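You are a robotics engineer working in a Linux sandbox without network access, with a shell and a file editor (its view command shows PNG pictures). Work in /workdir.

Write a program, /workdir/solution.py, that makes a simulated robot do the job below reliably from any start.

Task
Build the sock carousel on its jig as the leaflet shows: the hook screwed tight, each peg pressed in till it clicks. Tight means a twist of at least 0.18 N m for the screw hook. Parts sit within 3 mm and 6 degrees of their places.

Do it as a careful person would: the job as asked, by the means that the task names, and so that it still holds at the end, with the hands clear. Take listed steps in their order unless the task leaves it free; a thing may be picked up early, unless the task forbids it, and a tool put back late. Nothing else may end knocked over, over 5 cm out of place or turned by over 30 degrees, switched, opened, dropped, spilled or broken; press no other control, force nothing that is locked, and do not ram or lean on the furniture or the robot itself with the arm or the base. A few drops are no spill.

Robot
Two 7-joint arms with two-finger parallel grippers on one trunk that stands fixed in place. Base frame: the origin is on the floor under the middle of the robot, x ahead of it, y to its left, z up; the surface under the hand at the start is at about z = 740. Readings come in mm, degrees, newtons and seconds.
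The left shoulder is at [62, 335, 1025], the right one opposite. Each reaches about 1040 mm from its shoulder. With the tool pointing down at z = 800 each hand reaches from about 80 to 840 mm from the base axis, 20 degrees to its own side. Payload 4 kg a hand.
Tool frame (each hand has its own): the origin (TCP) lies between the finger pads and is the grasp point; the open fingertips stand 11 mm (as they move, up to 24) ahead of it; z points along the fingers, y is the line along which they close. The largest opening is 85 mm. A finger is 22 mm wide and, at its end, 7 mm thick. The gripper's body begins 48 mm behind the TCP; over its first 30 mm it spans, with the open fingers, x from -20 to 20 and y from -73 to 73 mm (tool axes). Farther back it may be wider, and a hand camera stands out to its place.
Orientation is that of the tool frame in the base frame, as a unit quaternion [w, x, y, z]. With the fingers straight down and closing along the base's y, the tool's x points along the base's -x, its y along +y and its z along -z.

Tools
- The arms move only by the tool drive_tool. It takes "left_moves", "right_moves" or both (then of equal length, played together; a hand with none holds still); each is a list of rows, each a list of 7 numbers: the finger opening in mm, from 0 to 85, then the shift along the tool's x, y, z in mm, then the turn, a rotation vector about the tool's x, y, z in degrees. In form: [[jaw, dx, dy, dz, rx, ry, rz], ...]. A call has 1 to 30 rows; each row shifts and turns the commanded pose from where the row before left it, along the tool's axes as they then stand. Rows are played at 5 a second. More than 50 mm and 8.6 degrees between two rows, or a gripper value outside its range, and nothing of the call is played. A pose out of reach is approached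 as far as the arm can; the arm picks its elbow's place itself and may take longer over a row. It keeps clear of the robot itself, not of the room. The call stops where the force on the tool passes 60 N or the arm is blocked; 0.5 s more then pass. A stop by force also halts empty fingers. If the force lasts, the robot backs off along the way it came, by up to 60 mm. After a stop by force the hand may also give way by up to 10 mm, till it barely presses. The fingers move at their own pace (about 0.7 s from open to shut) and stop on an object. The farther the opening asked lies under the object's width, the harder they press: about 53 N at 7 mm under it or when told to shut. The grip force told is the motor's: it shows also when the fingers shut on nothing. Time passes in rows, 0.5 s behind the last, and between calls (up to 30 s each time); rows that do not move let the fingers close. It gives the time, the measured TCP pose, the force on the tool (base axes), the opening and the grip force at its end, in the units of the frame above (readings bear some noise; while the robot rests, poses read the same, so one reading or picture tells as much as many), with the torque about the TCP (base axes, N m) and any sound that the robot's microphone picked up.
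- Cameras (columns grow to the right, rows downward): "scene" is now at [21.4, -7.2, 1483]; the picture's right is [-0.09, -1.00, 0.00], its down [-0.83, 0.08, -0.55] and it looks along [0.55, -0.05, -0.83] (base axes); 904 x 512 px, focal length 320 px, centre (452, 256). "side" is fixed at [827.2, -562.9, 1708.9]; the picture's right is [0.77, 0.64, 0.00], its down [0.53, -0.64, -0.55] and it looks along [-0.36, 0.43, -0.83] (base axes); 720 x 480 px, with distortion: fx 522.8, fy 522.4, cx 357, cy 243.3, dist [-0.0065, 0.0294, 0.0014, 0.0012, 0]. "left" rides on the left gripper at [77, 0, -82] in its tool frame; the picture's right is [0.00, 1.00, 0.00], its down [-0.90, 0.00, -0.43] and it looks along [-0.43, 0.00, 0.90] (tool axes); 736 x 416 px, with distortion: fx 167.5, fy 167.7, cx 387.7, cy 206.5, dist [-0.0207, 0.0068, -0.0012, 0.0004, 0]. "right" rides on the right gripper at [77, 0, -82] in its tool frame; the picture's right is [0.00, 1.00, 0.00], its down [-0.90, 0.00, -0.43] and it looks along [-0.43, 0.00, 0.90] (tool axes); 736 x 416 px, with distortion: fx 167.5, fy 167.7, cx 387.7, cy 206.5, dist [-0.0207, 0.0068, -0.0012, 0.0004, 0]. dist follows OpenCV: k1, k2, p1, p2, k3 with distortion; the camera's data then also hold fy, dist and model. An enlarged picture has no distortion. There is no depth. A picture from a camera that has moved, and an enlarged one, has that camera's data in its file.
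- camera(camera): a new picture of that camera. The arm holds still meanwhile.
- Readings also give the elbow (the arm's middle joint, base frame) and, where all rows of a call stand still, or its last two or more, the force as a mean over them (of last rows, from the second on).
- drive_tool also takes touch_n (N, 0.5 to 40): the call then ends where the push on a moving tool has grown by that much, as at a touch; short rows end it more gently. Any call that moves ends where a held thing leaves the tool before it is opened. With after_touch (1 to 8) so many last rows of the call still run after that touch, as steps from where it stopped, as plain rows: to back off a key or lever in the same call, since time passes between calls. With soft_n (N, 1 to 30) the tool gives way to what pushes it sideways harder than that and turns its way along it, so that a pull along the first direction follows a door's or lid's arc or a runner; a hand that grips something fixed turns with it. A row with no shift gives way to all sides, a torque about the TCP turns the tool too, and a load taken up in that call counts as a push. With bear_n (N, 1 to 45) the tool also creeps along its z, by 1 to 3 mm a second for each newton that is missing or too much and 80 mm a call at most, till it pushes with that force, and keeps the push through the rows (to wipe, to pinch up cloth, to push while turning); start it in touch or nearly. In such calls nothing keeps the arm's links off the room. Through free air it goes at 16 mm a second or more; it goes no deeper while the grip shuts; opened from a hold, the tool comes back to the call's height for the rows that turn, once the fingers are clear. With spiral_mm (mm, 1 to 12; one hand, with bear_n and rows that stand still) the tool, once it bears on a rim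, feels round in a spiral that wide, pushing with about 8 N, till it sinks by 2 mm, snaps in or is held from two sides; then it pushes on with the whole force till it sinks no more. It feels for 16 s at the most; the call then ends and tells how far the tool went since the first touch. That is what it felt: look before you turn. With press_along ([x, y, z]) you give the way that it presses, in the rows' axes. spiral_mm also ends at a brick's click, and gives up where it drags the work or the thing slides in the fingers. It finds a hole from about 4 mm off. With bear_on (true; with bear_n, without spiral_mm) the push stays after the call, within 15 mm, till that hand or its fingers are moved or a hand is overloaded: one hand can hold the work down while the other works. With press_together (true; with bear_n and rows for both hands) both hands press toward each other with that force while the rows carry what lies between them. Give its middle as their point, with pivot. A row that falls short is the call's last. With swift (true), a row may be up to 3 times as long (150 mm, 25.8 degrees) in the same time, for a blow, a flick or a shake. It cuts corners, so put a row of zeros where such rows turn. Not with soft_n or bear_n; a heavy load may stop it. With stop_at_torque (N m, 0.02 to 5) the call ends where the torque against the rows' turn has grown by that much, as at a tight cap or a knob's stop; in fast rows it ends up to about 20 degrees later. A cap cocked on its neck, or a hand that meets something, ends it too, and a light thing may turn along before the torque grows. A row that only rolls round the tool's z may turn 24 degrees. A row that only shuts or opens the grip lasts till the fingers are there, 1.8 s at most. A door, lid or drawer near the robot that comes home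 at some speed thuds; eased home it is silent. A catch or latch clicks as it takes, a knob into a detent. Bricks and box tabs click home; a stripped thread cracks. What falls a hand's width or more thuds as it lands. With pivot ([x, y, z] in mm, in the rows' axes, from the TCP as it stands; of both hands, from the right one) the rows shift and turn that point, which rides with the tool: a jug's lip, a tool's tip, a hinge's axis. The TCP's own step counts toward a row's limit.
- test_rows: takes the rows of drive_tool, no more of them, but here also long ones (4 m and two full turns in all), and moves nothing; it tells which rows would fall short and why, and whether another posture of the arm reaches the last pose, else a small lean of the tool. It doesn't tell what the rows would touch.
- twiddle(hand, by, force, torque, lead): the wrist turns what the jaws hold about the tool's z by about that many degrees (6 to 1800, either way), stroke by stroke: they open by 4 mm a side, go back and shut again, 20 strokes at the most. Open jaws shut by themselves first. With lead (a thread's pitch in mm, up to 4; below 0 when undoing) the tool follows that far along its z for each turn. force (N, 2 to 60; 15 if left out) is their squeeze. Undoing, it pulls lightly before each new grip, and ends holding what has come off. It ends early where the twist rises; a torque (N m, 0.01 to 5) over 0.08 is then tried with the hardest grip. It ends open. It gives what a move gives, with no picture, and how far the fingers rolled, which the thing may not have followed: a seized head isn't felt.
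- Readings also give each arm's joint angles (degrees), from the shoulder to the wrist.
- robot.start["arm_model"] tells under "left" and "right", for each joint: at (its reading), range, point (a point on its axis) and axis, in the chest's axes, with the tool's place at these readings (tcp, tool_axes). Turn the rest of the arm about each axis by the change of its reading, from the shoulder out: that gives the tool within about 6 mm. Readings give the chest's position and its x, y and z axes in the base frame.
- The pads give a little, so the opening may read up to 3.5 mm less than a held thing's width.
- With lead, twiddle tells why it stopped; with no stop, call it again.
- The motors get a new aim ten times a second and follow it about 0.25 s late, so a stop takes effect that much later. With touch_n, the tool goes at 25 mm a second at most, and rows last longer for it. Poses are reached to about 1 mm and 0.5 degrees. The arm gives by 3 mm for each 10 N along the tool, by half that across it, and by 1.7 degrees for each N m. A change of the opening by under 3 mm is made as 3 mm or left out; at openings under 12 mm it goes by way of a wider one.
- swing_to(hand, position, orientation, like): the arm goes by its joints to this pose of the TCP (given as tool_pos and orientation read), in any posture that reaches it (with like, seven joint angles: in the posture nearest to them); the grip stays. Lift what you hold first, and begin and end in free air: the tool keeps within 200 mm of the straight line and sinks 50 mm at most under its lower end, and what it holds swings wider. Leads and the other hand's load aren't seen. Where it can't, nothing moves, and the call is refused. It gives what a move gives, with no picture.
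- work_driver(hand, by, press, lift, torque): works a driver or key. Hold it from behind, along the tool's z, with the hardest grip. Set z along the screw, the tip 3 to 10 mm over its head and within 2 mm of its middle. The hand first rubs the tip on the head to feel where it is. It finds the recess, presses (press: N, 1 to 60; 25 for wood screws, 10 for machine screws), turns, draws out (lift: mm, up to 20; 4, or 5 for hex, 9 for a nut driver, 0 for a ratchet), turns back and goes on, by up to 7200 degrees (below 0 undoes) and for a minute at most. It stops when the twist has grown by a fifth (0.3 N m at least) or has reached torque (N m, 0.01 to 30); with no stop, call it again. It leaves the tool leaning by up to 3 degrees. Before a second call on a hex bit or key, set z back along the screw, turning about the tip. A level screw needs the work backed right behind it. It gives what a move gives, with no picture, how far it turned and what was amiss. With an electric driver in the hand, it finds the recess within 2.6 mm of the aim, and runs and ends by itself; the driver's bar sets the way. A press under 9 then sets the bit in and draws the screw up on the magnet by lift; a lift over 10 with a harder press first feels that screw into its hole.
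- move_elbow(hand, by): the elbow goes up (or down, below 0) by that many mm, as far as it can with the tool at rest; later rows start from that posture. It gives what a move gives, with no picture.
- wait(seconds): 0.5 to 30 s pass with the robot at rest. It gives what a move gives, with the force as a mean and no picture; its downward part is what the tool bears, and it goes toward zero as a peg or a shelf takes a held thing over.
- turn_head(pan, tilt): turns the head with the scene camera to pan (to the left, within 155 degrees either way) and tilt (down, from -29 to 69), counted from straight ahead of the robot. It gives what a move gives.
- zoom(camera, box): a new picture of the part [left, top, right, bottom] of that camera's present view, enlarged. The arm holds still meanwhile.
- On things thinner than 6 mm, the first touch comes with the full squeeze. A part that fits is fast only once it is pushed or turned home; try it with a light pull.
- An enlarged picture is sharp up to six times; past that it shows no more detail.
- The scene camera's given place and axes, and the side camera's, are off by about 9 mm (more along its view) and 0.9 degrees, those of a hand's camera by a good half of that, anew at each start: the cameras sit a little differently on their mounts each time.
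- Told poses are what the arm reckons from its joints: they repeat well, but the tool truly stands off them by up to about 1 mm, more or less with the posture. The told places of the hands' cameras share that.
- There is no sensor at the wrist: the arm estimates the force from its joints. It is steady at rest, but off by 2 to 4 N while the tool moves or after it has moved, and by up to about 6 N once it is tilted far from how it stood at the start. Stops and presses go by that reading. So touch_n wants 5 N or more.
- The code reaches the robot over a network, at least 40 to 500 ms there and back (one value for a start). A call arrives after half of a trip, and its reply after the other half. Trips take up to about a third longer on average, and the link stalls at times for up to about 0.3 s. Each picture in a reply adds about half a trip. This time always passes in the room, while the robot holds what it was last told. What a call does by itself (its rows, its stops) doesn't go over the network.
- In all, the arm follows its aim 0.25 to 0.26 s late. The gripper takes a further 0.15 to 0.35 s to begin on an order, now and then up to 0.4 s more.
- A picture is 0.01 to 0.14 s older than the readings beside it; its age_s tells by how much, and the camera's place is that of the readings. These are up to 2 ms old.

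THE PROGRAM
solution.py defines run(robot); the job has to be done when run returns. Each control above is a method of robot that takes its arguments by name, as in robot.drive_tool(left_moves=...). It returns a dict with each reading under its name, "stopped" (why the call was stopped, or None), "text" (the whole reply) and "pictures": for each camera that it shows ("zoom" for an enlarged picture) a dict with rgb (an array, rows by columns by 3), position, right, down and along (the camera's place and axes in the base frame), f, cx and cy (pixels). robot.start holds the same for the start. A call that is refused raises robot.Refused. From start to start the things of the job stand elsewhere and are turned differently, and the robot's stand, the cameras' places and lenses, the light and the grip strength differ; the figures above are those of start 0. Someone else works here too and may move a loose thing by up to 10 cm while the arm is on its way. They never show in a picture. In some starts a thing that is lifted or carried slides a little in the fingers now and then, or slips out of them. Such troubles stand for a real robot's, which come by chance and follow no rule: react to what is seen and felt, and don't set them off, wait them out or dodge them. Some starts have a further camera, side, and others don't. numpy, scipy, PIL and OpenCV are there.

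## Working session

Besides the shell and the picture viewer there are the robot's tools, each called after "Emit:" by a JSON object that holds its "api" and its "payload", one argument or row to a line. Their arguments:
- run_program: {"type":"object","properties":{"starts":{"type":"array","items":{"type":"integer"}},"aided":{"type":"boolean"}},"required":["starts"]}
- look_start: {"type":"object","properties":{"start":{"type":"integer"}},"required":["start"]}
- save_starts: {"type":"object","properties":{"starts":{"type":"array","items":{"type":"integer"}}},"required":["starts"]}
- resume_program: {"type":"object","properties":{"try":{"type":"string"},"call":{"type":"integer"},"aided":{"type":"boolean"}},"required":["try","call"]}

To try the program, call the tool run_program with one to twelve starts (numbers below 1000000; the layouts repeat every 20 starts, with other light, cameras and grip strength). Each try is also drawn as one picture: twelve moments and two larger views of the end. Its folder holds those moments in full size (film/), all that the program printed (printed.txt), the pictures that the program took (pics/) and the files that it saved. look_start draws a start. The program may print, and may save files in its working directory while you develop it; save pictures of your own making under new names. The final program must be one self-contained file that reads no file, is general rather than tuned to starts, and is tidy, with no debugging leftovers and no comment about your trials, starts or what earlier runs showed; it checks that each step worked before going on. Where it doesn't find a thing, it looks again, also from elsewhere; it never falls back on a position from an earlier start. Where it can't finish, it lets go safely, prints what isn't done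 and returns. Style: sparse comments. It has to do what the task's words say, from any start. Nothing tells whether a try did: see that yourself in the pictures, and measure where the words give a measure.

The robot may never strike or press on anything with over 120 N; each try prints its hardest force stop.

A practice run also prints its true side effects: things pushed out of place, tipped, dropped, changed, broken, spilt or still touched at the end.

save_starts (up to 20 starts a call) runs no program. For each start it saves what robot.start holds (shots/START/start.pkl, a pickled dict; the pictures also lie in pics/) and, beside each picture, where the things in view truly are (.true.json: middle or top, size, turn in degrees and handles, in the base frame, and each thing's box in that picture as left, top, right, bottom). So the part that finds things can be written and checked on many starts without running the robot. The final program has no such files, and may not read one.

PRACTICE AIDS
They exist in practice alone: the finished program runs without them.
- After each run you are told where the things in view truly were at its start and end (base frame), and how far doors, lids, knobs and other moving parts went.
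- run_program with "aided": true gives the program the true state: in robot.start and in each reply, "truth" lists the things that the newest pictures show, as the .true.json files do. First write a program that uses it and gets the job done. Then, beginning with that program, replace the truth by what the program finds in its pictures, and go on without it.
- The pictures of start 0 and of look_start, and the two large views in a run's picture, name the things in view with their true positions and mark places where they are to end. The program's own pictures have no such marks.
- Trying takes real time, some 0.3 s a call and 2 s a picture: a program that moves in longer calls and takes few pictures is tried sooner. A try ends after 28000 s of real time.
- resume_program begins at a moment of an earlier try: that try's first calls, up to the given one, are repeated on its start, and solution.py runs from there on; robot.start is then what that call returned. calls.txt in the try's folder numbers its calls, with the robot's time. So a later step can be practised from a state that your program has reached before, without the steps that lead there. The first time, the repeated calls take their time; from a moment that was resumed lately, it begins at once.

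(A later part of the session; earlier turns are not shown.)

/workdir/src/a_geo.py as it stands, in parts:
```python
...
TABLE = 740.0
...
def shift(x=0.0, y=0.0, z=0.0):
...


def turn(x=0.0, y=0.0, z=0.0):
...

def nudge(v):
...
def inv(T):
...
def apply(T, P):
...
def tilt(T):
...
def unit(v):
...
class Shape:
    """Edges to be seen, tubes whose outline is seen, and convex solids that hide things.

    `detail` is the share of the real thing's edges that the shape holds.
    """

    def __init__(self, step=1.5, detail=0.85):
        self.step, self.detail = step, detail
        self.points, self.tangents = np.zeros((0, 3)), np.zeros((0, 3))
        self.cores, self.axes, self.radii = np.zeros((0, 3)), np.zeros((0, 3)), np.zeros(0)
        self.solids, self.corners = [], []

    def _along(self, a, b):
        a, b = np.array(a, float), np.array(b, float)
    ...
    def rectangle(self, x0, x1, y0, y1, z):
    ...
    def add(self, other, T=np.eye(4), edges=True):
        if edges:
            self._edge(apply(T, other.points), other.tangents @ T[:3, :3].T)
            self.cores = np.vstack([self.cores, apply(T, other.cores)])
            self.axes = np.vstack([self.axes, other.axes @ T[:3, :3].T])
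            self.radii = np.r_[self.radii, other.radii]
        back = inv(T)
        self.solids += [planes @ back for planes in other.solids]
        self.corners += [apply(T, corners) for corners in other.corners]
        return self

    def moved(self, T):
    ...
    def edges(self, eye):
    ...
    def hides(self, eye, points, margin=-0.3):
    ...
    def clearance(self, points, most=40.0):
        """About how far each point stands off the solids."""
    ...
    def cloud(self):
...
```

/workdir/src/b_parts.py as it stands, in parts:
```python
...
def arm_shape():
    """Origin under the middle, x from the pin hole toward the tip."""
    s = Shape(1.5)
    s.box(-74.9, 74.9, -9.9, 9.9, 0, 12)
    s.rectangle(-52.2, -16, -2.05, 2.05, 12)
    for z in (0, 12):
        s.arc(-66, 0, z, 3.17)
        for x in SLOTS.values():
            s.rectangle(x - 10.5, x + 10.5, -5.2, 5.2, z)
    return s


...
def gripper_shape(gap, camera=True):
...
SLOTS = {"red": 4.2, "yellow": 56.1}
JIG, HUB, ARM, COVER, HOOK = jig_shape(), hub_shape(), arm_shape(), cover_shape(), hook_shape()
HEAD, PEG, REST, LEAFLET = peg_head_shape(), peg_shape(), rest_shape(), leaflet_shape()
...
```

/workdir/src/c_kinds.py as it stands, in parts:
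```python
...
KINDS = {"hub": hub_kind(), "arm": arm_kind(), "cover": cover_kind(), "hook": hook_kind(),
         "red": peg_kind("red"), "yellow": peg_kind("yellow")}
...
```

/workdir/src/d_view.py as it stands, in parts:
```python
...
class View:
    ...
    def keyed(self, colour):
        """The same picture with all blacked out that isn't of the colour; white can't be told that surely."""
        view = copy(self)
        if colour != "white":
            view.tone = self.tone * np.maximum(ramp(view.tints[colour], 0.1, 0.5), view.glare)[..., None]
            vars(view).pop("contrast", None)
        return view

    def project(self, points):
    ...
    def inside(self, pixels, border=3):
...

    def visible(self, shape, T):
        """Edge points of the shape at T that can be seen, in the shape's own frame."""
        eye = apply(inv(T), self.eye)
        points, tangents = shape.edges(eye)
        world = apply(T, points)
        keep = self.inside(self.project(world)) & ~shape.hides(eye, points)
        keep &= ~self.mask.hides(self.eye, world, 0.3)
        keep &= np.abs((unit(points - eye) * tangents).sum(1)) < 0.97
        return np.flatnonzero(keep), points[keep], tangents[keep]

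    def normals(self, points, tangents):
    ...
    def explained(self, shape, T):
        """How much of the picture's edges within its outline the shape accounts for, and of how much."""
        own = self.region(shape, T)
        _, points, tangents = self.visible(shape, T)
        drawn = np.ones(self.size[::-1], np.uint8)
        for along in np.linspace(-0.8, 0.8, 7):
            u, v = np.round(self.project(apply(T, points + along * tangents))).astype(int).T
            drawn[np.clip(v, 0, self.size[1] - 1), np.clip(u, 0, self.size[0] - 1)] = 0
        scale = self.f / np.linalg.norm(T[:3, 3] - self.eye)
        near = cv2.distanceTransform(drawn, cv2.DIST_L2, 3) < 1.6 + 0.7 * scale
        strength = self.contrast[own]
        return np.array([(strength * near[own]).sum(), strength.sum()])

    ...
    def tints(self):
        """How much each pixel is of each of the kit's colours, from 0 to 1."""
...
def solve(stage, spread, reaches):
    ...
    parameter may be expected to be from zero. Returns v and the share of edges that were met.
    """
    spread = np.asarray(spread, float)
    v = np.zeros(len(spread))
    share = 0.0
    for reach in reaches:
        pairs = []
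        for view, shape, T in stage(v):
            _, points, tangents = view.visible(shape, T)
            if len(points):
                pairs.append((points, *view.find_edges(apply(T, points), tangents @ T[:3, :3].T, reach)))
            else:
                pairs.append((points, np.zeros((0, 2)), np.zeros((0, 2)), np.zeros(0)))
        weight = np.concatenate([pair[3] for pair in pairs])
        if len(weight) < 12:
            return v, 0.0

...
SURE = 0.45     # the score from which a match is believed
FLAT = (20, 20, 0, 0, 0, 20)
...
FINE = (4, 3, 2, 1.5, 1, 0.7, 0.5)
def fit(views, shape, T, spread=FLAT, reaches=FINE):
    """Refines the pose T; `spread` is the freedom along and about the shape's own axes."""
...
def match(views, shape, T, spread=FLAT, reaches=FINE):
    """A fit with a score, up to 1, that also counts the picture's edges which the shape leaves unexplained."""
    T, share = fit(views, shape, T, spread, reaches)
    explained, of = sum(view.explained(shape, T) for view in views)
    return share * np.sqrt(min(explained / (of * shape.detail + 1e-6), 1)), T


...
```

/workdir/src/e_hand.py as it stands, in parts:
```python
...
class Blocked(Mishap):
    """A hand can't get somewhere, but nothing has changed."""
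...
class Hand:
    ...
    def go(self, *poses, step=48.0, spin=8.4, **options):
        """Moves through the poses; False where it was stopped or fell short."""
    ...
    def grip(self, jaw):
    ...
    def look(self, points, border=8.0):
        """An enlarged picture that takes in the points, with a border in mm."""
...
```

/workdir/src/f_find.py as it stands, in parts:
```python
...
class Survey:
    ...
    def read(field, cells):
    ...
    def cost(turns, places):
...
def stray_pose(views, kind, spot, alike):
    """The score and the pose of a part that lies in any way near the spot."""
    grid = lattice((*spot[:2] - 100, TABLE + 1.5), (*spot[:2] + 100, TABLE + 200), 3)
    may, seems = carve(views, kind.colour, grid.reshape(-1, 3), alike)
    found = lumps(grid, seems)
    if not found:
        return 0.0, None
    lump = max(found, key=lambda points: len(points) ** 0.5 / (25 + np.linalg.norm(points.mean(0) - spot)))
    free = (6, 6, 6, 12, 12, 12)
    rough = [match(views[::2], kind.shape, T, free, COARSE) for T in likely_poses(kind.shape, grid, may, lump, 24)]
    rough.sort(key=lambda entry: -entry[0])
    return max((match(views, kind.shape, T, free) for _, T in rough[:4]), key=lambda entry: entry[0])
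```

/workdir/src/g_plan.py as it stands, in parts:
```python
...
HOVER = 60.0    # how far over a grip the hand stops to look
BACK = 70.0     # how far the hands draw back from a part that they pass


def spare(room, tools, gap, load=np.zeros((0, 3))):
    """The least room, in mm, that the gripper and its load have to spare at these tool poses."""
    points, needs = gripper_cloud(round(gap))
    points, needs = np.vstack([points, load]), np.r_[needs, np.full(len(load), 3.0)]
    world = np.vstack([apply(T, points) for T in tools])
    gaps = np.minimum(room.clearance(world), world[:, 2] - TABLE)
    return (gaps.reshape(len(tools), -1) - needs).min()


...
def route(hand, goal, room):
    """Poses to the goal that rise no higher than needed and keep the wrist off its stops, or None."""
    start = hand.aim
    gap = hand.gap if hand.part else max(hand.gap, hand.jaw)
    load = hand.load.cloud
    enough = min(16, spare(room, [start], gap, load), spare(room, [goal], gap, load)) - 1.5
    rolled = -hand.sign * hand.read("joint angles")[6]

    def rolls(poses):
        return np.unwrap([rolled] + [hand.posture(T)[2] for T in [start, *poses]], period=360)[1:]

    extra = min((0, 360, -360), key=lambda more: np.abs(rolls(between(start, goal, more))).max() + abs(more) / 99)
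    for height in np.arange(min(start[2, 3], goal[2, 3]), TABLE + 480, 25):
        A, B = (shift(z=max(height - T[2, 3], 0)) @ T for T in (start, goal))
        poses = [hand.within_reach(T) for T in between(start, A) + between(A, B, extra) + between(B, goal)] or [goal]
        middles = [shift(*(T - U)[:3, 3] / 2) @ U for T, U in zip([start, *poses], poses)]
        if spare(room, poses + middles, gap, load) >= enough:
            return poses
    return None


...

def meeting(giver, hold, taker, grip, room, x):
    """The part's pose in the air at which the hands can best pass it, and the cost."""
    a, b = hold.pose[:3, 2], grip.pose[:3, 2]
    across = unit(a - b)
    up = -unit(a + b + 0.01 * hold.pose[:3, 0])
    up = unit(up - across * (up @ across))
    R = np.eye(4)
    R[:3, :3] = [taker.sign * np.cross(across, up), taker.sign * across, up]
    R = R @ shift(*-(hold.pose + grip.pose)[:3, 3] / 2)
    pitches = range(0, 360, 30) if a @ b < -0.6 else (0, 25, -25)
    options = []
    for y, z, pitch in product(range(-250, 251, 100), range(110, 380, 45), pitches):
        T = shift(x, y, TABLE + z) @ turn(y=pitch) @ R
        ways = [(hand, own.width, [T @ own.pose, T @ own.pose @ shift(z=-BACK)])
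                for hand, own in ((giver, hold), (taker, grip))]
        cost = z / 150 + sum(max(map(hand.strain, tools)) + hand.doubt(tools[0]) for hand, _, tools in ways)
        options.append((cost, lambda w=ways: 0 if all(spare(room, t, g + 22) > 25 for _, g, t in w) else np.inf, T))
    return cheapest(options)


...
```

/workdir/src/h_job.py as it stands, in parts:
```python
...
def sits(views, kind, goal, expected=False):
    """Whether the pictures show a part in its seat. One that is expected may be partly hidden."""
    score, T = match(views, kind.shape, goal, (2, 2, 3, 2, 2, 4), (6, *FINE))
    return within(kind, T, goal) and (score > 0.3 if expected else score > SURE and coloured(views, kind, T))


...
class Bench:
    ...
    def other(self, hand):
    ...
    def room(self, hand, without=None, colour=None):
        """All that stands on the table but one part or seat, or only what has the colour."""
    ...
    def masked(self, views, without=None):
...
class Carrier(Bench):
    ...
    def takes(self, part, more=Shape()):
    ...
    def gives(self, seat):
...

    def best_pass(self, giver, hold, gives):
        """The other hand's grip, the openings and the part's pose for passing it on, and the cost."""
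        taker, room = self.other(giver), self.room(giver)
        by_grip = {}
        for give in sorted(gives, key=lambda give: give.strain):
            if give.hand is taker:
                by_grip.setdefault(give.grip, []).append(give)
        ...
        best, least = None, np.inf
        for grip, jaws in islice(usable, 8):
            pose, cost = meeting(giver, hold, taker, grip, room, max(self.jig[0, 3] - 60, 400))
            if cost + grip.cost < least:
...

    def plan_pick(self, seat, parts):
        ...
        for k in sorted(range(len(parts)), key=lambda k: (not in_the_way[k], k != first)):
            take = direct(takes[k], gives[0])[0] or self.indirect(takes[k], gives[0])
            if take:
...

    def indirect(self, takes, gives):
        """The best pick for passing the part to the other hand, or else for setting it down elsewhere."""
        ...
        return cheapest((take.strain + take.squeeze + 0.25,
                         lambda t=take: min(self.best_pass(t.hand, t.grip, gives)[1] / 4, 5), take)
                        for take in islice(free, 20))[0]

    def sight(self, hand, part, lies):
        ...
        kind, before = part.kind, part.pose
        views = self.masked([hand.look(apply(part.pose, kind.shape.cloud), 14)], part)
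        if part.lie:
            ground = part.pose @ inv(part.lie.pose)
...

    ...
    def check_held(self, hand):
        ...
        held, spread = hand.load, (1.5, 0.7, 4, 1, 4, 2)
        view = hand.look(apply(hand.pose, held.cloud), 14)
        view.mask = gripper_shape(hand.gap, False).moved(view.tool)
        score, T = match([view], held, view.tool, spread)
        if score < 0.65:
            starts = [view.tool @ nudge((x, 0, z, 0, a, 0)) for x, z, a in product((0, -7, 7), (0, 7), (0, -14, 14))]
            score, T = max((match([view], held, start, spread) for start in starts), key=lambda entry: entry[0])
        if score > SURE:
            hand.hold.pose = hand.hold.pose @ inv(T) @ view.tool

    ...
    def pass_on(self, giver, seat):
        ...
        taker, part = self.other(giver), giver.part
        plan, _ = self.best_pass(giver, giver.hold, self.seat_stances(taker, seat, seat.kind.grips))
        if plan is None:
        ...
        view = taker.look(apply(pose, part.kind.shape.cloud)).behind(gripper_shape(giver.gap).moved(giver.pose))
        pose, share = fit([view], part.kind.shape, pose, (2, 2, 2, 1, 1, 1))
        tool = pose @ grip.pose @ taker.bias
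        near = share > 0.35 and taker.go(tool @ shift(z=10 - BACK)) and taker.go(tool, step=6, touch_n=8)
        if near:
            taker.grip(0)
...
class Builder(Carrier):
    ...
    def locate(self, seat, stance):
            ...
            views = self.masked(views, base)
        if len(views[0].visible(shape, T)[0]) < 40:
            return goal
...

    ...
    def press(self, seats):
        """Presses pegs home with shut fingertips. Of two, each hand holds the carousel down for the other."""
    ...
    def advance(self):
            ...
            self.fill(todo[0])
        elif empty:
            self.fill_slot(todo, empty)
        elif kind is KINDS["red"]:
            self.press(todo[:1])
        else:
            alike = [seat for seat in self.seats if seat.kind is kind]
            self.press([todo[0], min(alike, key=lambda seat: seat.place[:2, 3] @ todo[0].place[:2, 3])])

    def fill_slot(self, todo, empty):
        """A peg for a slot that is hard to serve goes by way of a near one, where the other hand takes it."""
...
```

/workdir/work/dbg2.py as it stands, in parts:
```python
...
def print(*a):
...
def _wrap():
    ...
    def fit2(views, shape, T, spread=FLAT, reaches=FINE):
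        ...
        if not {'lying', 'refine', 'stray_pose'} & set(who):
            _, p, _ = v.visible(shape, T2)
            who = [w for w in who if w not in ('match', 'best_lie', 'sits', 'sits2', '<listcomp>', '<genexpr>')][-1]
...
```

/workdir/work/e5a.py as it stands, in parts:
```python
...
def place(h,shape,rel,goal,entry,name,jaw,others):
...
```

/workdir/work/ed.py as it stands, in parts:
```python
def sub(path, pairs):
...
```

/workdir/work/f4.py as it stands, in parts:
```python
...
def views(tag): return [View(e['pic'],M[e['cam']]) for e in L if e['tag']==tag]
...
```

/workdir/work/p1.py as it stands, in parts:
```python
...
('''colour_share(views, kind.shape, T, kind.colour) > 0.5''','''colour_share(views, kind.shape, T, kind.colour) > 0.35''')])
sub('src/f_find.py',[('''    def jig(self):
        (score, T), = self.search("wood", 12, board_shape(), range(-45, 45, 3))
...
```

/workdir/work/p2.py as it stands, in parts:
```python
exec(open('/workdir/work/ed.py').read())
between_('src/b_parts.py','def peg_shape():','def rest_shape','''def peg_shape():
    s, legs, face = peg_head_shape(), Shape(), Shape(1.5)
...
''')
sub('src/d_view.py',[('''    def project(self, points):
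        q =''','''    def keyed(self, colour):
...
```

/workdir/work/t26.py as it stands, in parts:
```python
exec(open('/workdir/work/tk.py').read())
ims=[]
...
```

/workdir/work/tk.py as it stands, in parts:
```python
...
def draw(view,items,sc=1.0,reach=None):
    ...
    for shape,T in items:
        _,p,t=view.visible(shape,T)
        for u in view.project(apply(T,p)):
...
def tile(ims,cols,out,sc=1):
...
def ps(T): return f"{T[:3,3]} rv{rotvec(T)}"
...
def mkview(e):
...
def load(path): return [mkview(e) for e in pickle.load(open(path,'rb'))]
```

View /workdir/work/o.png

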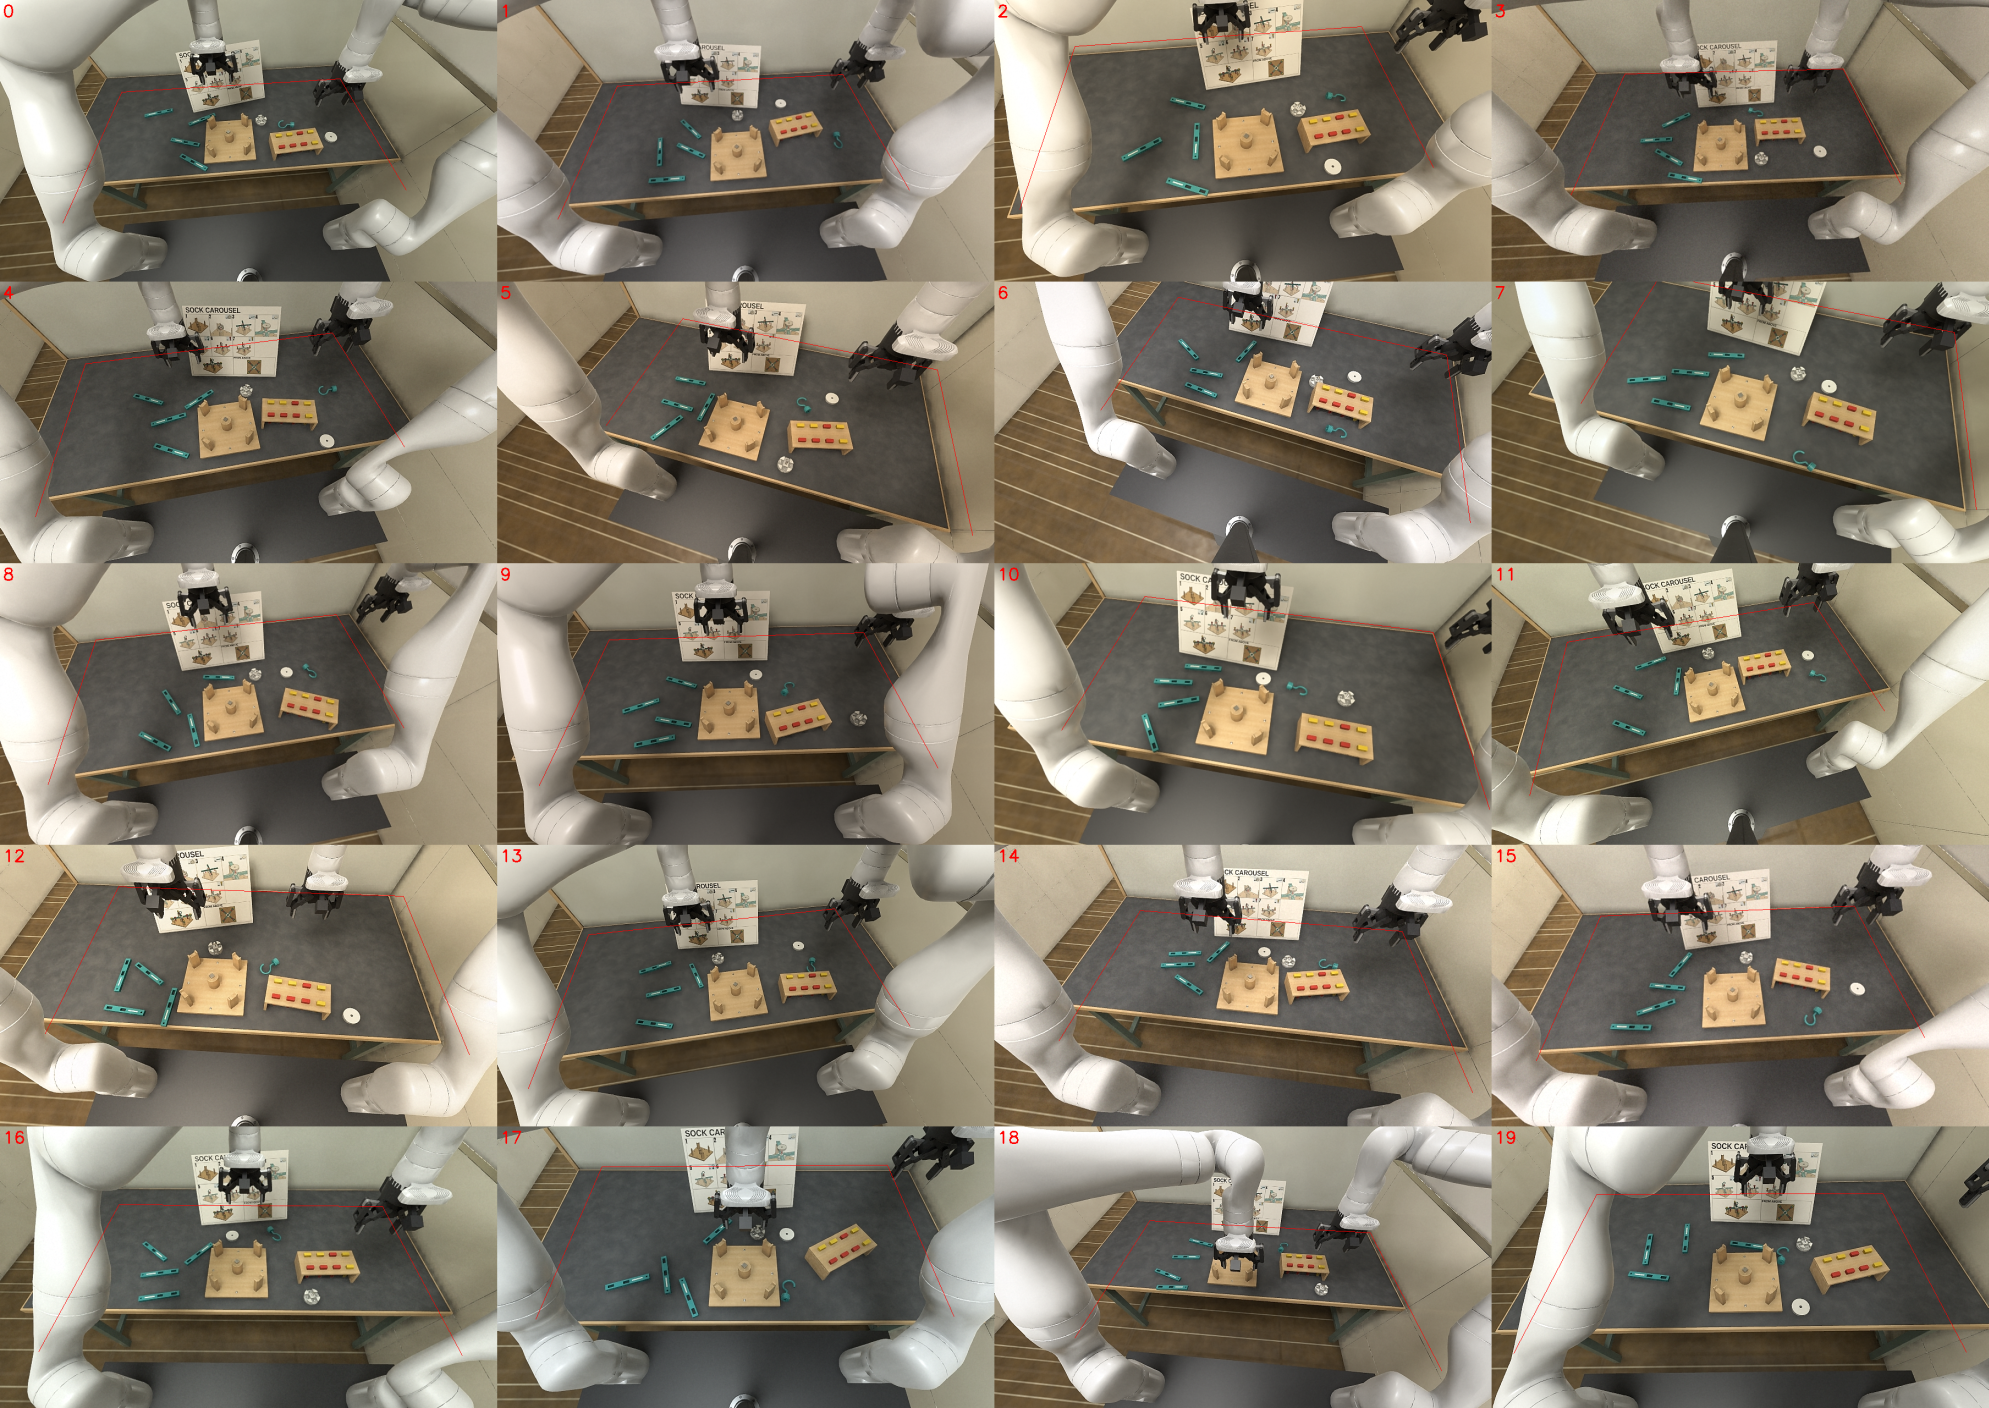

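```bash
cd /workdir; cat work/ed.py; cat > work/e10.py <<'E'
exec(open('work/ed.py').read())
sub('src/a_geo.py', [
('''    `detail` is the share of the real thing's edges that the shape holds.
''','''    `detail` is the share of the real thing's edges that the shape holds. `marks` are points that tell
    the two sides of a teal thing apart, each followed by 1 where it is bare and 0 where it has a label.
'''),
('''        self.solids, self.corners = [], []

    def _along''','''        self.solids, self.corners, self.marks = [], [], np.zeros((0, 4))

    def _along'''),
('''            self.radii = np.r_[self.radii, other.radii]
        back''','''            self.radii = np.r_[self.radii, other.radii]
            self.marks = np.vstack([self.marks, np.c_[apply(T, other.marks[:, :3]), other.marks[:, 3]]])
        back'''),
])
sub('src/b_parts.py', [
('''    s.rectangle(-52.2, -16, -2.05, 2.05, 12)
''','''    s.rectangle(-52.2, -16, -2.05, 2.05, 12)
    s.marks = np.array([(x, 0, z, z == 0) for x in range(-49, -18, 2) for z in (0, 12)], float)
'''),
])
sub('src/d_view.py', [
('''        """The same picture with all blacked out that isn't of the colour; white can't be told that surely."""
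        view = copy(self)
        if colour != "white":''','''        """The same picture; for a peg's colour, with all else blacked out."""
        view = copy(self)
        if colour in SLOTS:'''),
('''    def visible(self, shape, T):
        """Edge points of the shape at T that can be seen, in the shape's own frame."""
        eye = apply(inv(T), self.eye)
        points, tangents = shape.edges(eye)
        world = apply(T, points)
        keep = self.inside(self.project(world)) & ~shape.hides(eye, points)
        keep &= ~self.mask.hides(self.eye, world, 0.3)
        keep &= np.abs((unit(points - eye) * tangents).sum(1)) < 0.97
        return np.flatnonzero(keep), points[keep], tangents[keep]
''','''    def shows(self, shape, T, points):
        world = apply(T, points)
        hidden = shape.hides(apply(inv(T), self.eye), points) | self.mask.hides(self.eye, world, 0.3)
        return self.inside(self.project(world)) & ~hidden

    def visible(self, shape, T):
        """Edge points of the shape at T that can be seen, in the shape's own frame."""
        eye = apply(inv(T), self.eye)
        points, tangents = shape.edges(eye)
        keep = self.shows(shape, T, points) & (np.abs((unit(points - eye) * tangents).sum(1)) < 0.97)
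        return points[keep], tangents[keep]

    def mismarks(self, shape, T):
        """How far each mark that can be seen has the wrong colour."""
        marks = shape.marks[self.shows(shape, T, shape.marks[:, :3])]
        u, v = np.round(self.project(apply(T, marks[:, :3]))).astype(int).T
        return np.abs(self.tints["teal"][v, u] - marks[:, 3])
'''),
('''        _, points, tangents = self.visible(shape, T)
        drawn''','''        points, tangents = self.visible(shape, T)
        drawn'''),
('''            _, points, tangents = view.visible(shape, T)''','''            points, tangents = view.visible(shape, T)'''),
('''    """A fit with a score, up to 1, that also counts the picture's edges which the shape leaves unexplained."""
    T, share = fit(views, shape, T, spread, reaches)
    explained, of = sum(view.explained(shape, T) for view in views)
    return share * np.sqrt(min(explained / (of * shape.detail + 1e-6), 1)), T
''','''    """A fit with a score, up to 1, that also counts wrong marks and edges which the shape leaves unexplained."""
    T, share = fit(views, shape, T, spread, reaches)
    explained, of = sum(view.explained(shape, T) for view in views)
    if len(shape.marks):
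        wrong = np.concatenate([view.mismarks(shape, T) for view in views])
        share *= 1 - 0.6 * wrong.sum() / max(len(wrong), 6)
    return share * np.sqrt(min(explained / (of * shape.detail + 1e-6), 1)), T
'''),
])
sub('src/g_plan.py', [
('''BACK = 70.0     # how far the hands draw back from a part that they pass
''','''BACK = 70.0     # how far the hands draw back from a part that they pass
BOUNDS = np.array([(-np.inf, -630, TABLE), (930, 750, np.inf)])     # the table, and walls that may stand beside it
'''),
('''    gaps = np.minimum(room.clearance(world), world[:, 2] - TABLE)
''','''    gaps = np.minimum(room.clearance(world), np.minimum(world - BOUNDS[0], BOUNDS[1] - world).min(1))
'''),
('''    enough = min(16, spare(room, [start], gap, load), spare(room, [goal], gap, load)) - 1.5
''','''    at_goal = spare(room, [goal], gap, load)
    if at_goal < -2:
        return None
    enough = min(16, spare(room, [start], gap, load), at_goal) - 1.5
'''),
('''def meeting(giver, hold, taker, grip, room, x):
    """The part's pose in the air at which the hands can best pass it, and the cost."""
''','''def meeting(shape, giver, hold, taker, grip, room, x):
    """The part's pose in the air at which the hands can best pass it, and the cost."""
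    def tight(ways):
        roomy = (spare(room, tools, own.width + 22, apply(inv(own.pose), shape.cloud)) > 25 for _, own, tools in ways)
        return 0 if all(roomy) else np.inf

'''),
('''        ways = [(hand, own.width, [T @ own.pose, T @ own.pose @ shift(z=-BACK)])''','''        ways = [(hand, own, [T @ own.pose, T @ own.pose @ shift(z=-BACK)])'''),
('''        options.append((cost, lambda w=ways: 0 if all(spare(room, t, g + 22) > 25 for _, g, t in w) else np.inf, T))
''','''        options.append((cost, partial(tight, ways), T))
'''),
])
sub('src/h_job.py', [
('''    score, T = match(views, kind.shape, goal, (2, 2, 3, 2, 2, 4), (6, *FINE))
''','''    score, T = match([view.keyed(kind.colour) for view in views], kind.shape, goal, (2, 2, 3, 2, 2, 4), (6, *FINE))
'''),
('''    def best_pass(self, giver, hold, gives):''','''    def best_pass(self, kind, giver, hold, gives):'''),
('''meeting(giver, hold, taker''','''meeting(kind.shape, giver, hold, taker'''),
('''self.indirect(takes[k], gives[0])''','''self.indirect(seat.kind, takes[k], gives[0])'''),
('''    def indirect(self, takes, gives):''','''    def indirect(self, kind, takes, gives):'''),
('''min(self.best_pass(t.hand''','''min(self.best_pass(kind, t.hand'''),
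('''self.best_pass(giver, giver.hold, self''','''self.best_pass(part.kind, giver, giver.hold, self'''),
('''        views = self.masked([hand.look(apply(part.pose, kind.shape.cloud), 14)], part)
''','''        views = self.masked([hand.look(apply(part.pose, kind.shape.cloud), 14).keyed(kind.colour)], part)
'''),
('''        view = hand.look(apply(hand.pose, held.cloud), 14)
        view.mask = gripper_shape(hand.gap, False).moved(view.tool)
        score, T = match([view], held, view.tool, spread)
        if score < 0.65:
            starts = [view.tool @ nudge((x, 0, z, 0, a, 0)) for x, z, a in product((0, -7, 7), (0, 7), (0, -14, 14))]
            score, T = max((match([view], held, start, spread) for start in starts), key=lambda entry: entry[0])
        if score > SURE:
''','''        view = hand.look(apply(hand.pose, held.cloud), 14).keyed(hand.part.kind.colour)
        view.mask = gripper_shape(hand.gap, False).moved(view.tool)
        T, share = fit([view], held, view.tool, spread)
        if share < 0.68:
            slides = product((0, -5, 5), (0,), (0, 5, -5), (0,), (0, -10, 10), (0,))
            slid = max((fit([view], held, view.tool @ nudge(v), spread) for v in slides), key=lambda entry: entry[1])
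            if slid[1] > max(share + 0.08, 0.6):
                T, share = slid
        if share > SURE:
'''),
('''        pose, share = fit([view], part.kind.shape, pose, (2, 2, 2, 1, 1, 1))
        tool = pose @ grip.pose @ taker.bias
        near = share > 0.35 and taker.go(tool @ shift(z=10 - BACK)) and taker.go(tool, step=6, touch_n=8)
''','''        pose, share = fit([view.keyed(part.kind.colour)], part.kind.shape, pose, (3, 3, 3, 2, 2, 2), (8, 6, *FINE))
        tool = pose @ grip.pose @ taker.bias
        if share < 0.35:
            taker.failed.append(tool)
            raise Blocked(f"the {taker.side} camera doesn't show the {part.kind.name} clearly")
        near = taker.go(tool @ shift(z=10 - BACK)) and taker.go(tool, step=6, touch_n=8)
'''),
('''        elif empty:
            self.fill_slot(todo, empty)
        elif kind is KINDS["red"]:
            self.press(todo[:1])
        else:
            alike = [seat for seat in self.seats if seat.kind is kind]
            self.press([todo[0], min(alike, key=lambda seat: seat.place[:2, 3] @ todo[0].place[:2, 3])])
''','''        elif holder or not todo[0].filled:
            self.fill_slot(todo, empty)
        elif kind is KINDS["red"]:
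            self.press(todo[:1])
        else:
            pegs = [seat for seat in self.seats if seat.kind.shape is PEG and seat.done]
            self.press([todo[0], min(pegs, key=lambda seat: seat.place[:2, 3] @ todo[0].place[:2, 3])])
'''),
('''        if len(views[0].visible(shape, T)[0]) < 40:''','''        if len(views[0].visible(shape, T)[0]) < 40:'''),
])
sub('src/f_find.py', [
('''    free = (6, 6, 6, 12, 12, 12)
''','''    views, free = [view.keyed(kind.colour) for view in views], (6, 6, 6, 12, 12, 12)
'''),
])
sub('work/dbg2.py', [('_, p, _ = v.visible(shape, T2)','p, _ = v.visible(shape, T2)')])
sub('work/tk.py', [('_,p,t=view.visible(shape,T)','p,t=view.visible(shape,T)')])
E
python work/e10.py; work/mk.sh; python work/undef.py; grep -n "visible(" src/*.py
```

```text
def sub(path, pairs):
    s = open(path).read()
    for a, b in pairs:
        assert s.count(a) == 1, (path, a, s.count(a))
        s = s.replace(a, b)
    open(path, 'w').write(s)
def between_(path, start, end, new):
    """replace from `start` (inclusive) up to `end` (exclusive; None = end of file)"""
    s = open(path).read()
    assert s.count(start) == 1, (path, start, s.count(start))
    i = s.index(start); j = len(s) if end is None else s.index(end, i + 1)
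    open(path, 'w').write(s[:i] + new + s[j:])
2041 solution.py
unused local back in add
unused local side in edges
unused local r in edges
unused local step in gripper_cloud
unused local x in overhead
unused local y in overhead
unused local now in open_seats
unused local last in open_seats
unused local grips in takes
unused local ends in plan_pick
unused local start in twist
unused globals {'run'}
unused methods []
long lines []
src/d_view.py:57:    def visible(self, shape, T):
src/d_view.py:108:        points, tangents = self.visible(shape, T)
src/d_view.py:173:            points, tangents = view.visible(shape, T)
src/h_job.py:430:        if len(views[0].visible(shape, T)[0]) < 40:
```

```bash
cd /workdir; cat > work/t27.py <<'E'
exec(open('/workdir/work/tk.py').read())
from multiprocessing import Pool
S=[s for s in pickle.load(open('work/set.pkl','rb')) if s['kind']=='arm' and s['who'] in ('sight','inspect')]
def one(s):
    v=mkview(s['e']); t=min(s['truth'],key=lambda t:np.linalg.norm(s['T'][:3,3]-t['centre']))
    T=s['fit']['T']
    if s['who']=='inspect':
        L=pickle.load(open(f"runs/{s['run']}/log2.pkl",'rb')); st=L['states'][max(c for c in L['states'] if c<=s['e']['call'])]
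        jig=st['hands'][s['e']['side']=='right']['jig']; v.mask.add(JIG,jig,False).add(HUB,jig@shift(z=69.8),False)
    out=[]
    for lie in KINDS['arm'].lies:
        out.append(max(match([v],lie.shape,T@turn(z=a),FLAT,(8,6,*FINE))[0] for a in (0,180)))
    return s['run'],s['n'],s['who'],t['tilt'],*out
with Pool(2) as p: R=p.map(one,S[::2]+[s for s in S if s['run']=='033_start32'])
for who in ('sight','inspect'):
    A=np.array([r[3:] for r in R if r[2]==who]); up=A[:,0]<20
    print(who,len(A),'up',np.percentile(A[up,1],[0,2,10,50]),'down',np.percentile(A[up,2],[50,90,100]),'margin',(A[up,1]-A[up,2]).min())
for r in R:
    if r[3]>20 or r[4]<.6 or r[4]-r[5]<.2: print(r)
E
python work/t27.py
```

```text
sight 101 up [0.66 0.75 0.82 0.89] down [0.55 0.61 0.7 ] margin 0.18136580823162363
inspect 44 up [0.82 0.84 0.86 0.92] down [0.54 0.58 0.63] margin 0.23843529588024803
('032_start13', 43, 'sight', 0, np.float64(0.8861538461538462), np.float64(0.7040164258796722))
('033_start32', 37, 'sight', 0, np.float64(0.7902054323344537), np.float64(0.5904746418980332))
('033_start32', 51, 'sight', 0, np.float64(0.7890818858560794), np.float64(0.6077160776244558))
('033_start32', 88, 'inspect', 180, np.float64(0.32672672672672676), np.float64(0.9818181818181818))
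('033_start32', 25, 'sight', 0, np.float64(0.7105263157894737), np.float64(0.5159694547454516))
('033_start32', 37, 'sight', 0, np.float64(0.7902054323344537), np.float64(0.5904746418980332))
('033_start32', 51, 'sight', 0, np.float64(0.7890818858560794), np.float64(0.6077160776244558))
('033_start32', 88, 'inspect', 180, np.float64(0.32672672672672676), np.float64(0.9818181818181818))
```

```bash
cd /workdir; cat > work/t28.py <<'E'
exec(open('/workdir/work/tk.py').read())
from multiprocessing import Pool
S=[s for s in pickle.load(open('work/set.pkl','rb')) if s['who']=='sight' and s['kind'] in ('red','yellow')]
S=S[::3]+[s for s in S if s['run'] in('033_start21','033_start23','033_start19')]
def one(s):
    k=KINDS[s['kind']]; v=mkview(s['e']); mid=(k.shape.cloud.min(0)+k.shape.cloud.max(0))/2
    L=pickle.load(open(f"runs/{s['run']}/log2.pkl",'rb')); st=L['states'][max(c for c in L['states'] if c<=s['e']['call'])]
    P=min((p[1] for p in st['loose'] if p[0]==s['kind']),key=lambda P:np.linalg.norm(apply(P,PEG.cloud.mean(0))-s['T'][:3,3]),default=None)
    if P is None or np.linalg.norm(apply(P,PEG.cloud.mean(0))-s['T'][:3,3])>8: return None
    v.mask.add(REST,st['rest']); v=v.keyed(k.colour)
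    t=min(s['truth'],key=lambda t:np.linalg.norm(apply(P,mid)-t['centre'])); out=[]
    spot=shift(*apply(P,PEG.cloud.mean(0))); sh=PEG.moved(inv(spot)@P)
    for d in ((0,0),(4,4),(-4,4),(7,0),(0,-7)):
        for R in (FINE,(8,6,*FINE)):
            sc,T=match([v],sh,spot@shift(*d),(10,10,1.5,0,0,10),R); Q=T@inv(spot)@P
            out.append([np.linalg.norm(apply(Q,mid)-t['centre']),sc])
    return (s['run'],s['n'],round(tilt(P)),t['tilt']),out
with Pool(2) as p: R=[r for r in p.map(one,S) if r]
A=np.array([r[1] for r in R]); ok=np.array([abs(r[0][2]-r[0][3])<12 for r in R])&(A[:,:,0].min(1)<4); print(len(A),ok.sum())
for i in range(10):
    a=A[ok,i]; print(i//2,('fine','coarse')[i%2],'err',np.percentile(a[:,0],[50,90,98,100]).round(1),'score',np.percentile(a[:,1],[0,2,10,50]).round(2),'wrong scores',np.sort(a[a[:,0]>3.5,1])[::-1][:5])
for r,o in zip(R,ok):
    if not o or r[0][2]>10: print(r[0],np.array(r[1])[:2].ravel().round(2),np.array(r[1])[:,1].max().round(2))
E
python work/t28.py
```

```text
151 151
0 fine err [1.1 2.  2.5 3.2] score [0.77 0.85 0.88 0.94] wrong scores []
0 coarse err [1.1 2.  2.5 3.2] score [0.73 0.84 0.88 0.94] wrong scores []
1 fine err [ 2.8  7.1  9.7 12.1] score [0.04 0.05 0.12 0.81] wrong scores [0.86 0.84 0.8  0.8  0.79]
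1 coarse err [ 1.2  2.4  8.1 13.9] score [0.35 0.41 0.85 0.94] wrong scores [0.83 0.68 0.68 0.57 0.52]
2 fine err [ 2.3  6.2  8.6 10.5] score [0.09 0.28 0.36 0.79] wrong scores [0.87 0.83 0.78 0.77 0.73]
2 coarse err [1.2 2.8 7.5 8.3] score [0.32 0.32 0.79 0.93] wrong scores [0.94 0.8  0.73 0.67 0.66]
3 fine err [ 7.1 12.9 14.6 15.9] score [0.01 0.03 0.04 0.2 ] wrong scores [0.57 0.57 0.57 0.53 0.51]
3 coarse err [ 1.6 14.3 15.8 16.8] score [0.34 0.38 0.44 0.89] wrong scores [0.78 0.72 0.69 0.69 0.66]
4 fine err [ 5.5  8.  11.1 13.7] score [0.18 0.3  0.5  0.6 ] wrong scores [0.75 0.75 0.74 0.74 0.72]
4 coarse err [1.2 3.7 8.  9.8] score [0.33 0.39 0.67 0.94] wrong scores [0.76 0.75 0.69 0.68 0.65]
('033_start16', 171, 81, 81) [3.07 0.87 3.07 0.88] 0.88
('033_start19', 130, 87, 87) [0.92 0.87 0.93 0.87] 0.87
('033_start19', 180, 87, 87) [0.76 0.88 0.76 0.88] 0.88
('033_start19', 130, 87, 87) [0.92 0.87 0.93 0.87] 0.87
('033_start19', 131, 87, 87) [0.72 0.88 0.72 0.88] 0.88
('033_start19', 179, 87, 87) [1.2  0.89 1.2  0.89] 0.9
('033_start19', 180, 87, 87) [0.76 0.88 0.76 0.88] 0.88
('033_start19', 213, 88, 87) [1.8  0.93 1.81 0.93] 0.93
('033_start19', 214, 88, 87) [1.44 0.91 1.44 0.91] 0.92
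('033_start21', 154, 88, 87) [1.58 0.88 1.58 0.89] 0.89
('033_start21', 155, 88, 87) [1.9  0.86 1.9  0.86] 0.86
```

```bash
cd /workdir; grep -n -B6 -A6 " v123 " runs/033_start21/trace.txt | cut -c1-200; grep -h "study#" runs/033*/trace.txt | cut -c1-200; cat > work/t29.py <<'E'
exec(open('/workdir/work/tk.py').read())
from multiprocessing import Pool
def shp(s):
    x=Shape(); x.solids,x.corners=s; return x
J=[]
for run in sorted(glob.glob('runs/'+sys.argv[1]+'*')):
    L=pickle.load(open(run+'/log2.pkl','rb'))
    for i,s in enumerate(L['studies']):
        if s['what']=='stray' and (i<12): J.append((run,i,s,[L['views'][n] for n,_ in s['views']]))
NAMES = {'hub': 'carousel hub', 'arm': 'carousel arm', 'cover': 'hub cover', 'hook': 'screw hook', 'red': 'red', 'yellow': 'yellow'}
def one(j):
    run,i,s,es=j; views=[]
    for (n,m),e in zip(s['views'],es):
        v=mkview(e); v.mask=shp(m); views.append(v)
    k=KINDS[s['kind']]; sc,T=stray_pose(views,k,s['spot'],shp(s['alike']))
    tru=[x for e in es for x in e['truth'] or [] if x['name'].startswith(NAMES[s['kind']])]
    t=min(tru,key=lambda x:np.linalg.norm(s['spot']-x['centre']),default=None)
    mid=(k.shape.cloud.min(0)+k.shape.cloud.max(0))/2
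    return run,i,s['kind'],'old %.2f new %.2f'%(s['r'][0],sc),T is not None and t and ((apply(T,mid)-t['centre']).round(1),round(tilt(T)),t['tilt'])
with Pool(2) as p:
    for r in p.imap(one,J): print(*r,flush=True)
E
timeout 560 python work/t29.py 033
```

```text
233-    v116 review [ 2.33  2.13 -0.98] rv[ 2.72 -0.46  0.78] 0.21 x 0.32
234-    v116 review [ 2.8  -2.28 -4.92] rv[-3.76 -0.28 -0.58] 0.23 x 0.30
235-    v116 review [-1.89 -0.89 -0.26] rv[-0.06  1.05  0.28] 0.29 x 0.48
236-    DDDDDDDDDDDf...
237-    [] yyy missing []
238-[597] t987.5 grasp 
239:    v123 sight [-3.29 -0.01  0.07] rv[0.   0.   1.87] 0.63 x 0.56
240-Trying again: the fingers met something on the way to the yellow peg.
241-[610] t1017.3 survey 
242-[624] t1035.3 review 
243-    v128 review [ 0.51 -0.06  1.44] rv[-0.17  0.11  1.64] 0.73 x 0.80
244-    v128 review [ 2.53  2.22 -3.98] rv[ 2.65 -1.11  0.54] 0.33 x 0.39
245-    v128 review [ 2.23 -2.58 -5.35] rv[-5.56  0.57  0.13] 0.24 x 0.30
  study#1 yellow peg v164.. spot [ 664. -166.  758.] score 0.66 mid [ 657.41 -173.59  748.57] tilt 81 true ([655.0, -173.0, 750.0], 81) 8s
  study#1 yellow peg v123.. spot [ 503. -183.  751.] score 0.68 mid [ 495.54 -188.76  745.18] tilt 87 true ([494.0, -188.0, 746.0], 87) 14s
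  study#3 yellow peg v172.. spot [443. 418. 747.] score 0.81 mid [423.69 393.03 745.68] tilt 87 true ([424.0, 393.0, 746.0], 87) 14s
  study#5 yellow peg v206.. spot [ 663. -232.  753.] score 0.63 mid [ 668.17 -239.97  745.68] tilt 88 true ([668.0, -239.0, 746.0], 87) 10s
  study#1 yellow peg v135.. spot [ 501. -304.  822.] score 0.62 mid [ 513.36 -303.46  814.57] tilt 88 true ([514.0, -303.0, 816.0], 87) 16s
  study#1 red peg v111.. spot [ 377. -318.  763.] score 0.75 mid [ 373.34 -317.22  744.89] tilt 87 true ([374.0, -317.0, 746.0], 87) 10s
  study#3 red peg v141.. spot [ 378. -320.  765.] score 0.77 mid [ 373.29 -317.19  744.79] tilt 87 true ([374.0, -317.0, 746.0], 87) 15s
  study#5 red peg v159.. spot [ 377. -318.  764.] score 0.78 mid [ 373.42 -317.19  744.89] tilt 87 true ([374.0, -317.0, 746.0], 87) 11s
  study#7 red peg v177.. spot [ 377. -318.  763.] score 0.79 mid [ 373.19 -317.19  744.84] tilt 87 true ([374.0, -317.0, 746.0], 87) 11s
  study#9 red peg v195.. spot [ 377. -320.  764.] score 0.76 mid [ 373.31 -317.18  745.27] tilt 88 true ([374.0, -317.0, 746.0], 87) 9s
  study#11 red peg v213.. spot [ 377. -320.  764.] score 0.79 mid [ 373.24 -317.19  745.2 ] tilt 87 true ([374.0, -317.0, 746.0], 87) 9s
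  study#13 red peg v231.. spot [ 378. -320.  764.] score 0.77 mid [ 373.23 -317.24  744.98] tilt 87 true ([374.0, -317.0, 746.0], 87) 13s
  study#15 red peg v249.. spot [ 377. -320.  764.] score 0.76 mid [ 373.39 -317.28  744.82] tilt 87 true ([374.0, -317.0, 746.0], 87) 12s
  study#17 red peg v267.. spot [ 378. -320.  764.] score 0.77 mid [ 373.26 -317.23  744.99] tilt 87 true ([374.0, -317.0, 746.0], 87) 8s
  study#19 red peg v285.. spot [ 377. -320.  764.] score 0.50 mid [ 373.63 -317.2   746.57] tilt 89 true ([374.0, -317.0, 746.0], 87) 11s
  study#21 red peg v303.. spot [ 378. -320.  764.] score 0.79 mid [ 373.33 -317.14  744.64] tilt 87 true ([374.0, -317.0, 746.0], 87) 11s
  study#23 red peg v321.. spot [ 377. -320.  763.] score 0.78 mid [ 373.28 -317.11  744.96] tilt 87 true ([374.0, -317.0, 746.0], 87) 11s
  study#25 red peg v339.. spot [ 377. -318.  762.] score 0.79 mid [ 373.28 -317.17  744.59] tilt 87 true ([374.0, -317.0, 746.0], 87) 12s
  study#27 red peg v357.. spot [ 378. -320.  764.] score 0.76 mid [ 373.33 -317.26  744.61] tilt 87 true ([374.0, -317.0, 746.0], 87) 11s
runs/033_start16 1 yellow old 0.66 new 0.61 (array([ 2.4, -0.5, -1.2]), 81, 81)
runs/033_start19 1 yellow old 0.68 new 0.70 (array([ 1.4, -0.8, -0.6]), 87, 87)
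runs/033_start19 3 yellow old 0.81 new 0.79 (array([-0.4,  0. , -0.3]), 87, 87)
runs/033_start19 5 yellow old 0.63 new 0.63 (array([ 0.1, -1. , -0.3]), 88, 87)
runs/033_start21 1 yellow old 0.62 new 0.64 (array([-0.6, -0.5, -1.3]), 87, 87)
runs/033_start23 1 red old 0.75 new 0.65 (array([-0.7, -0.2, -1.1]), 87, 87)
runs/033_start23 3 red old 0.77 new 0.66 (array([-0.9, -0.2, -1.3]), 87, 87)
runs/033_start23 5 red old 0.78 new 0.65 (array([-0.7, -0.2, -1. ]), 87, 87)
runs/033_start23 7 red old 0.79 new 0.65 (array([-1. , -0.3, -0.9]), 87, 87)
runs/033_start23 9 red old 0.76 new 0.65 (array([-0.7, -0.3, -0.8]), 87, 87)
runs/033_start23 11 red old 0.79 new 0.65 (array([-0.9, -0.2, -0.8]), 87, 87)
```

```bash
cd /workdir; python - <<'E'
exec(open('work/ed.py').read())
sub('src/f_find.py', [('''    views, free = [view.keyed(kind.colour) for view in views], (6, 6, 6, 12, 12, 12)
''','''    free = (6, 6, 6, 12, 12, 12)
''')])
E
cat > work/t30.py <<'E'
exec(open('/workdir/work/tk.py').read())
L=pickle.load(open('runs/033_start21/log2.pkl','rb')); e=L['views'][123]; f=[f for f in L['fits'] if f['view']==123][0]
st=L['states'][max(c for c in L['states'] if c<=e['call'])]; v=mkview(e); v.mask.add(REST,st['rest']); v=v.keyed('yellow')
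P=min((p[1] for p in st['loose'] if p[0]=='yellow'),key=lambda P:np.linalg.norm(apply(P,PEG.cloud.mean(0))-f['T0'][:3,3]))
spot=shift(*apply(P,PEG.cloud.mean(0))); sh=PEG.moved(inv(spot)@P); ims=[]
for d in ((0,0),(4,4),(-4,4),(4,-4),(-4,-4)):
    sc,T=match([v],sh,spot@shift(*d),(10,10,1.5,0,0,10),(8,6,*FINE)); print(d,sc,ps(inv(spot)@T)); ims.append(draw(v,[(sh,T)]))
tile(ims[:2],2,'work/o.png')
E
python work/t30.py
```

```text
(0, 0) 0.8482758620689655 [-5.06  5.79 -0.23] rv[ 0.    0.   -3.46]
(4, 4) 0.5378745526683574 [8.92 7.03 0.09] rv[ 0.    0.   -3.35]
(-4, 4) 0.8482758620689655 [-5.06  5.81 -0.27] rv[ 0.    0.   -3.47]
(4, -4) 0.44609578063824035 [9.6  0.96 0.28] rv[ 0.    0.   -5.56]
(-4, -4) 0.8482758620689655 [-5.06  5.78 -0.21] rv[ 0.    0.   -3.46]
```

View /workdir/work/o.png

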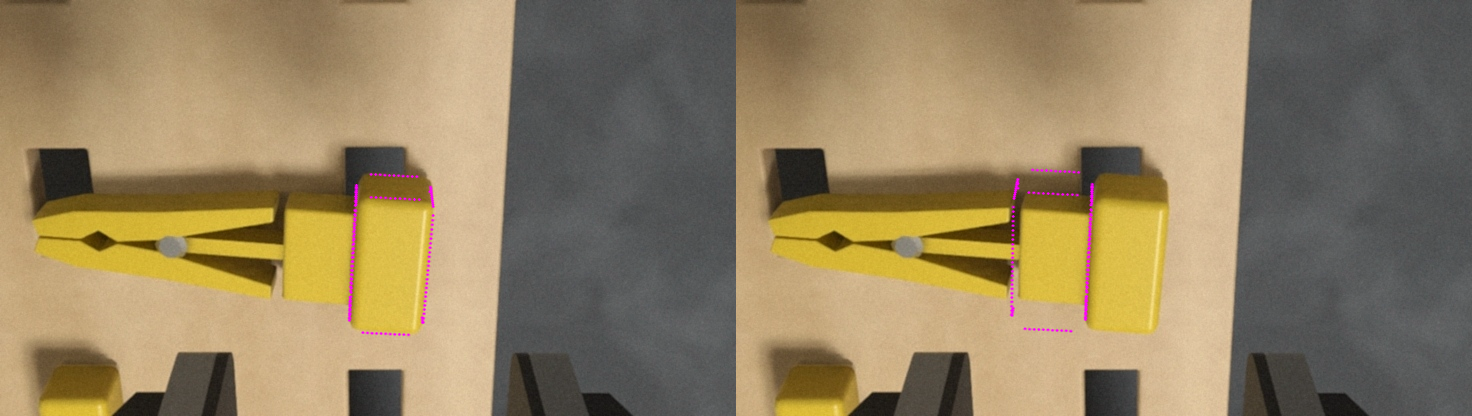

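```bash
cd /workdir; cat >> work/t28.py <<'E'
B=A[:,1::2]
for bonus in (0,.05):
    sc=B[:,:,1].copy(); sc[:,0]+=bonus; x=B[np.arange(len(B)),sc.argmax(1),0]; print('multi',bonus,np.percentile(x,[50,90,98,100]).round(1), 'worse by', np.sort(x-B[:,0,0])[::-1][:5])
E
python work/t28.py | tail -2
```

```text
multi 0 [1.1 1.9 2.5 3.2] worse by [0.77 0.38 0.32 0.11 0.09]
multi 0.05 [1.1 2.  2.5 3.2] worse by [0.38 0.11 0.05 0.05 0.01]
```

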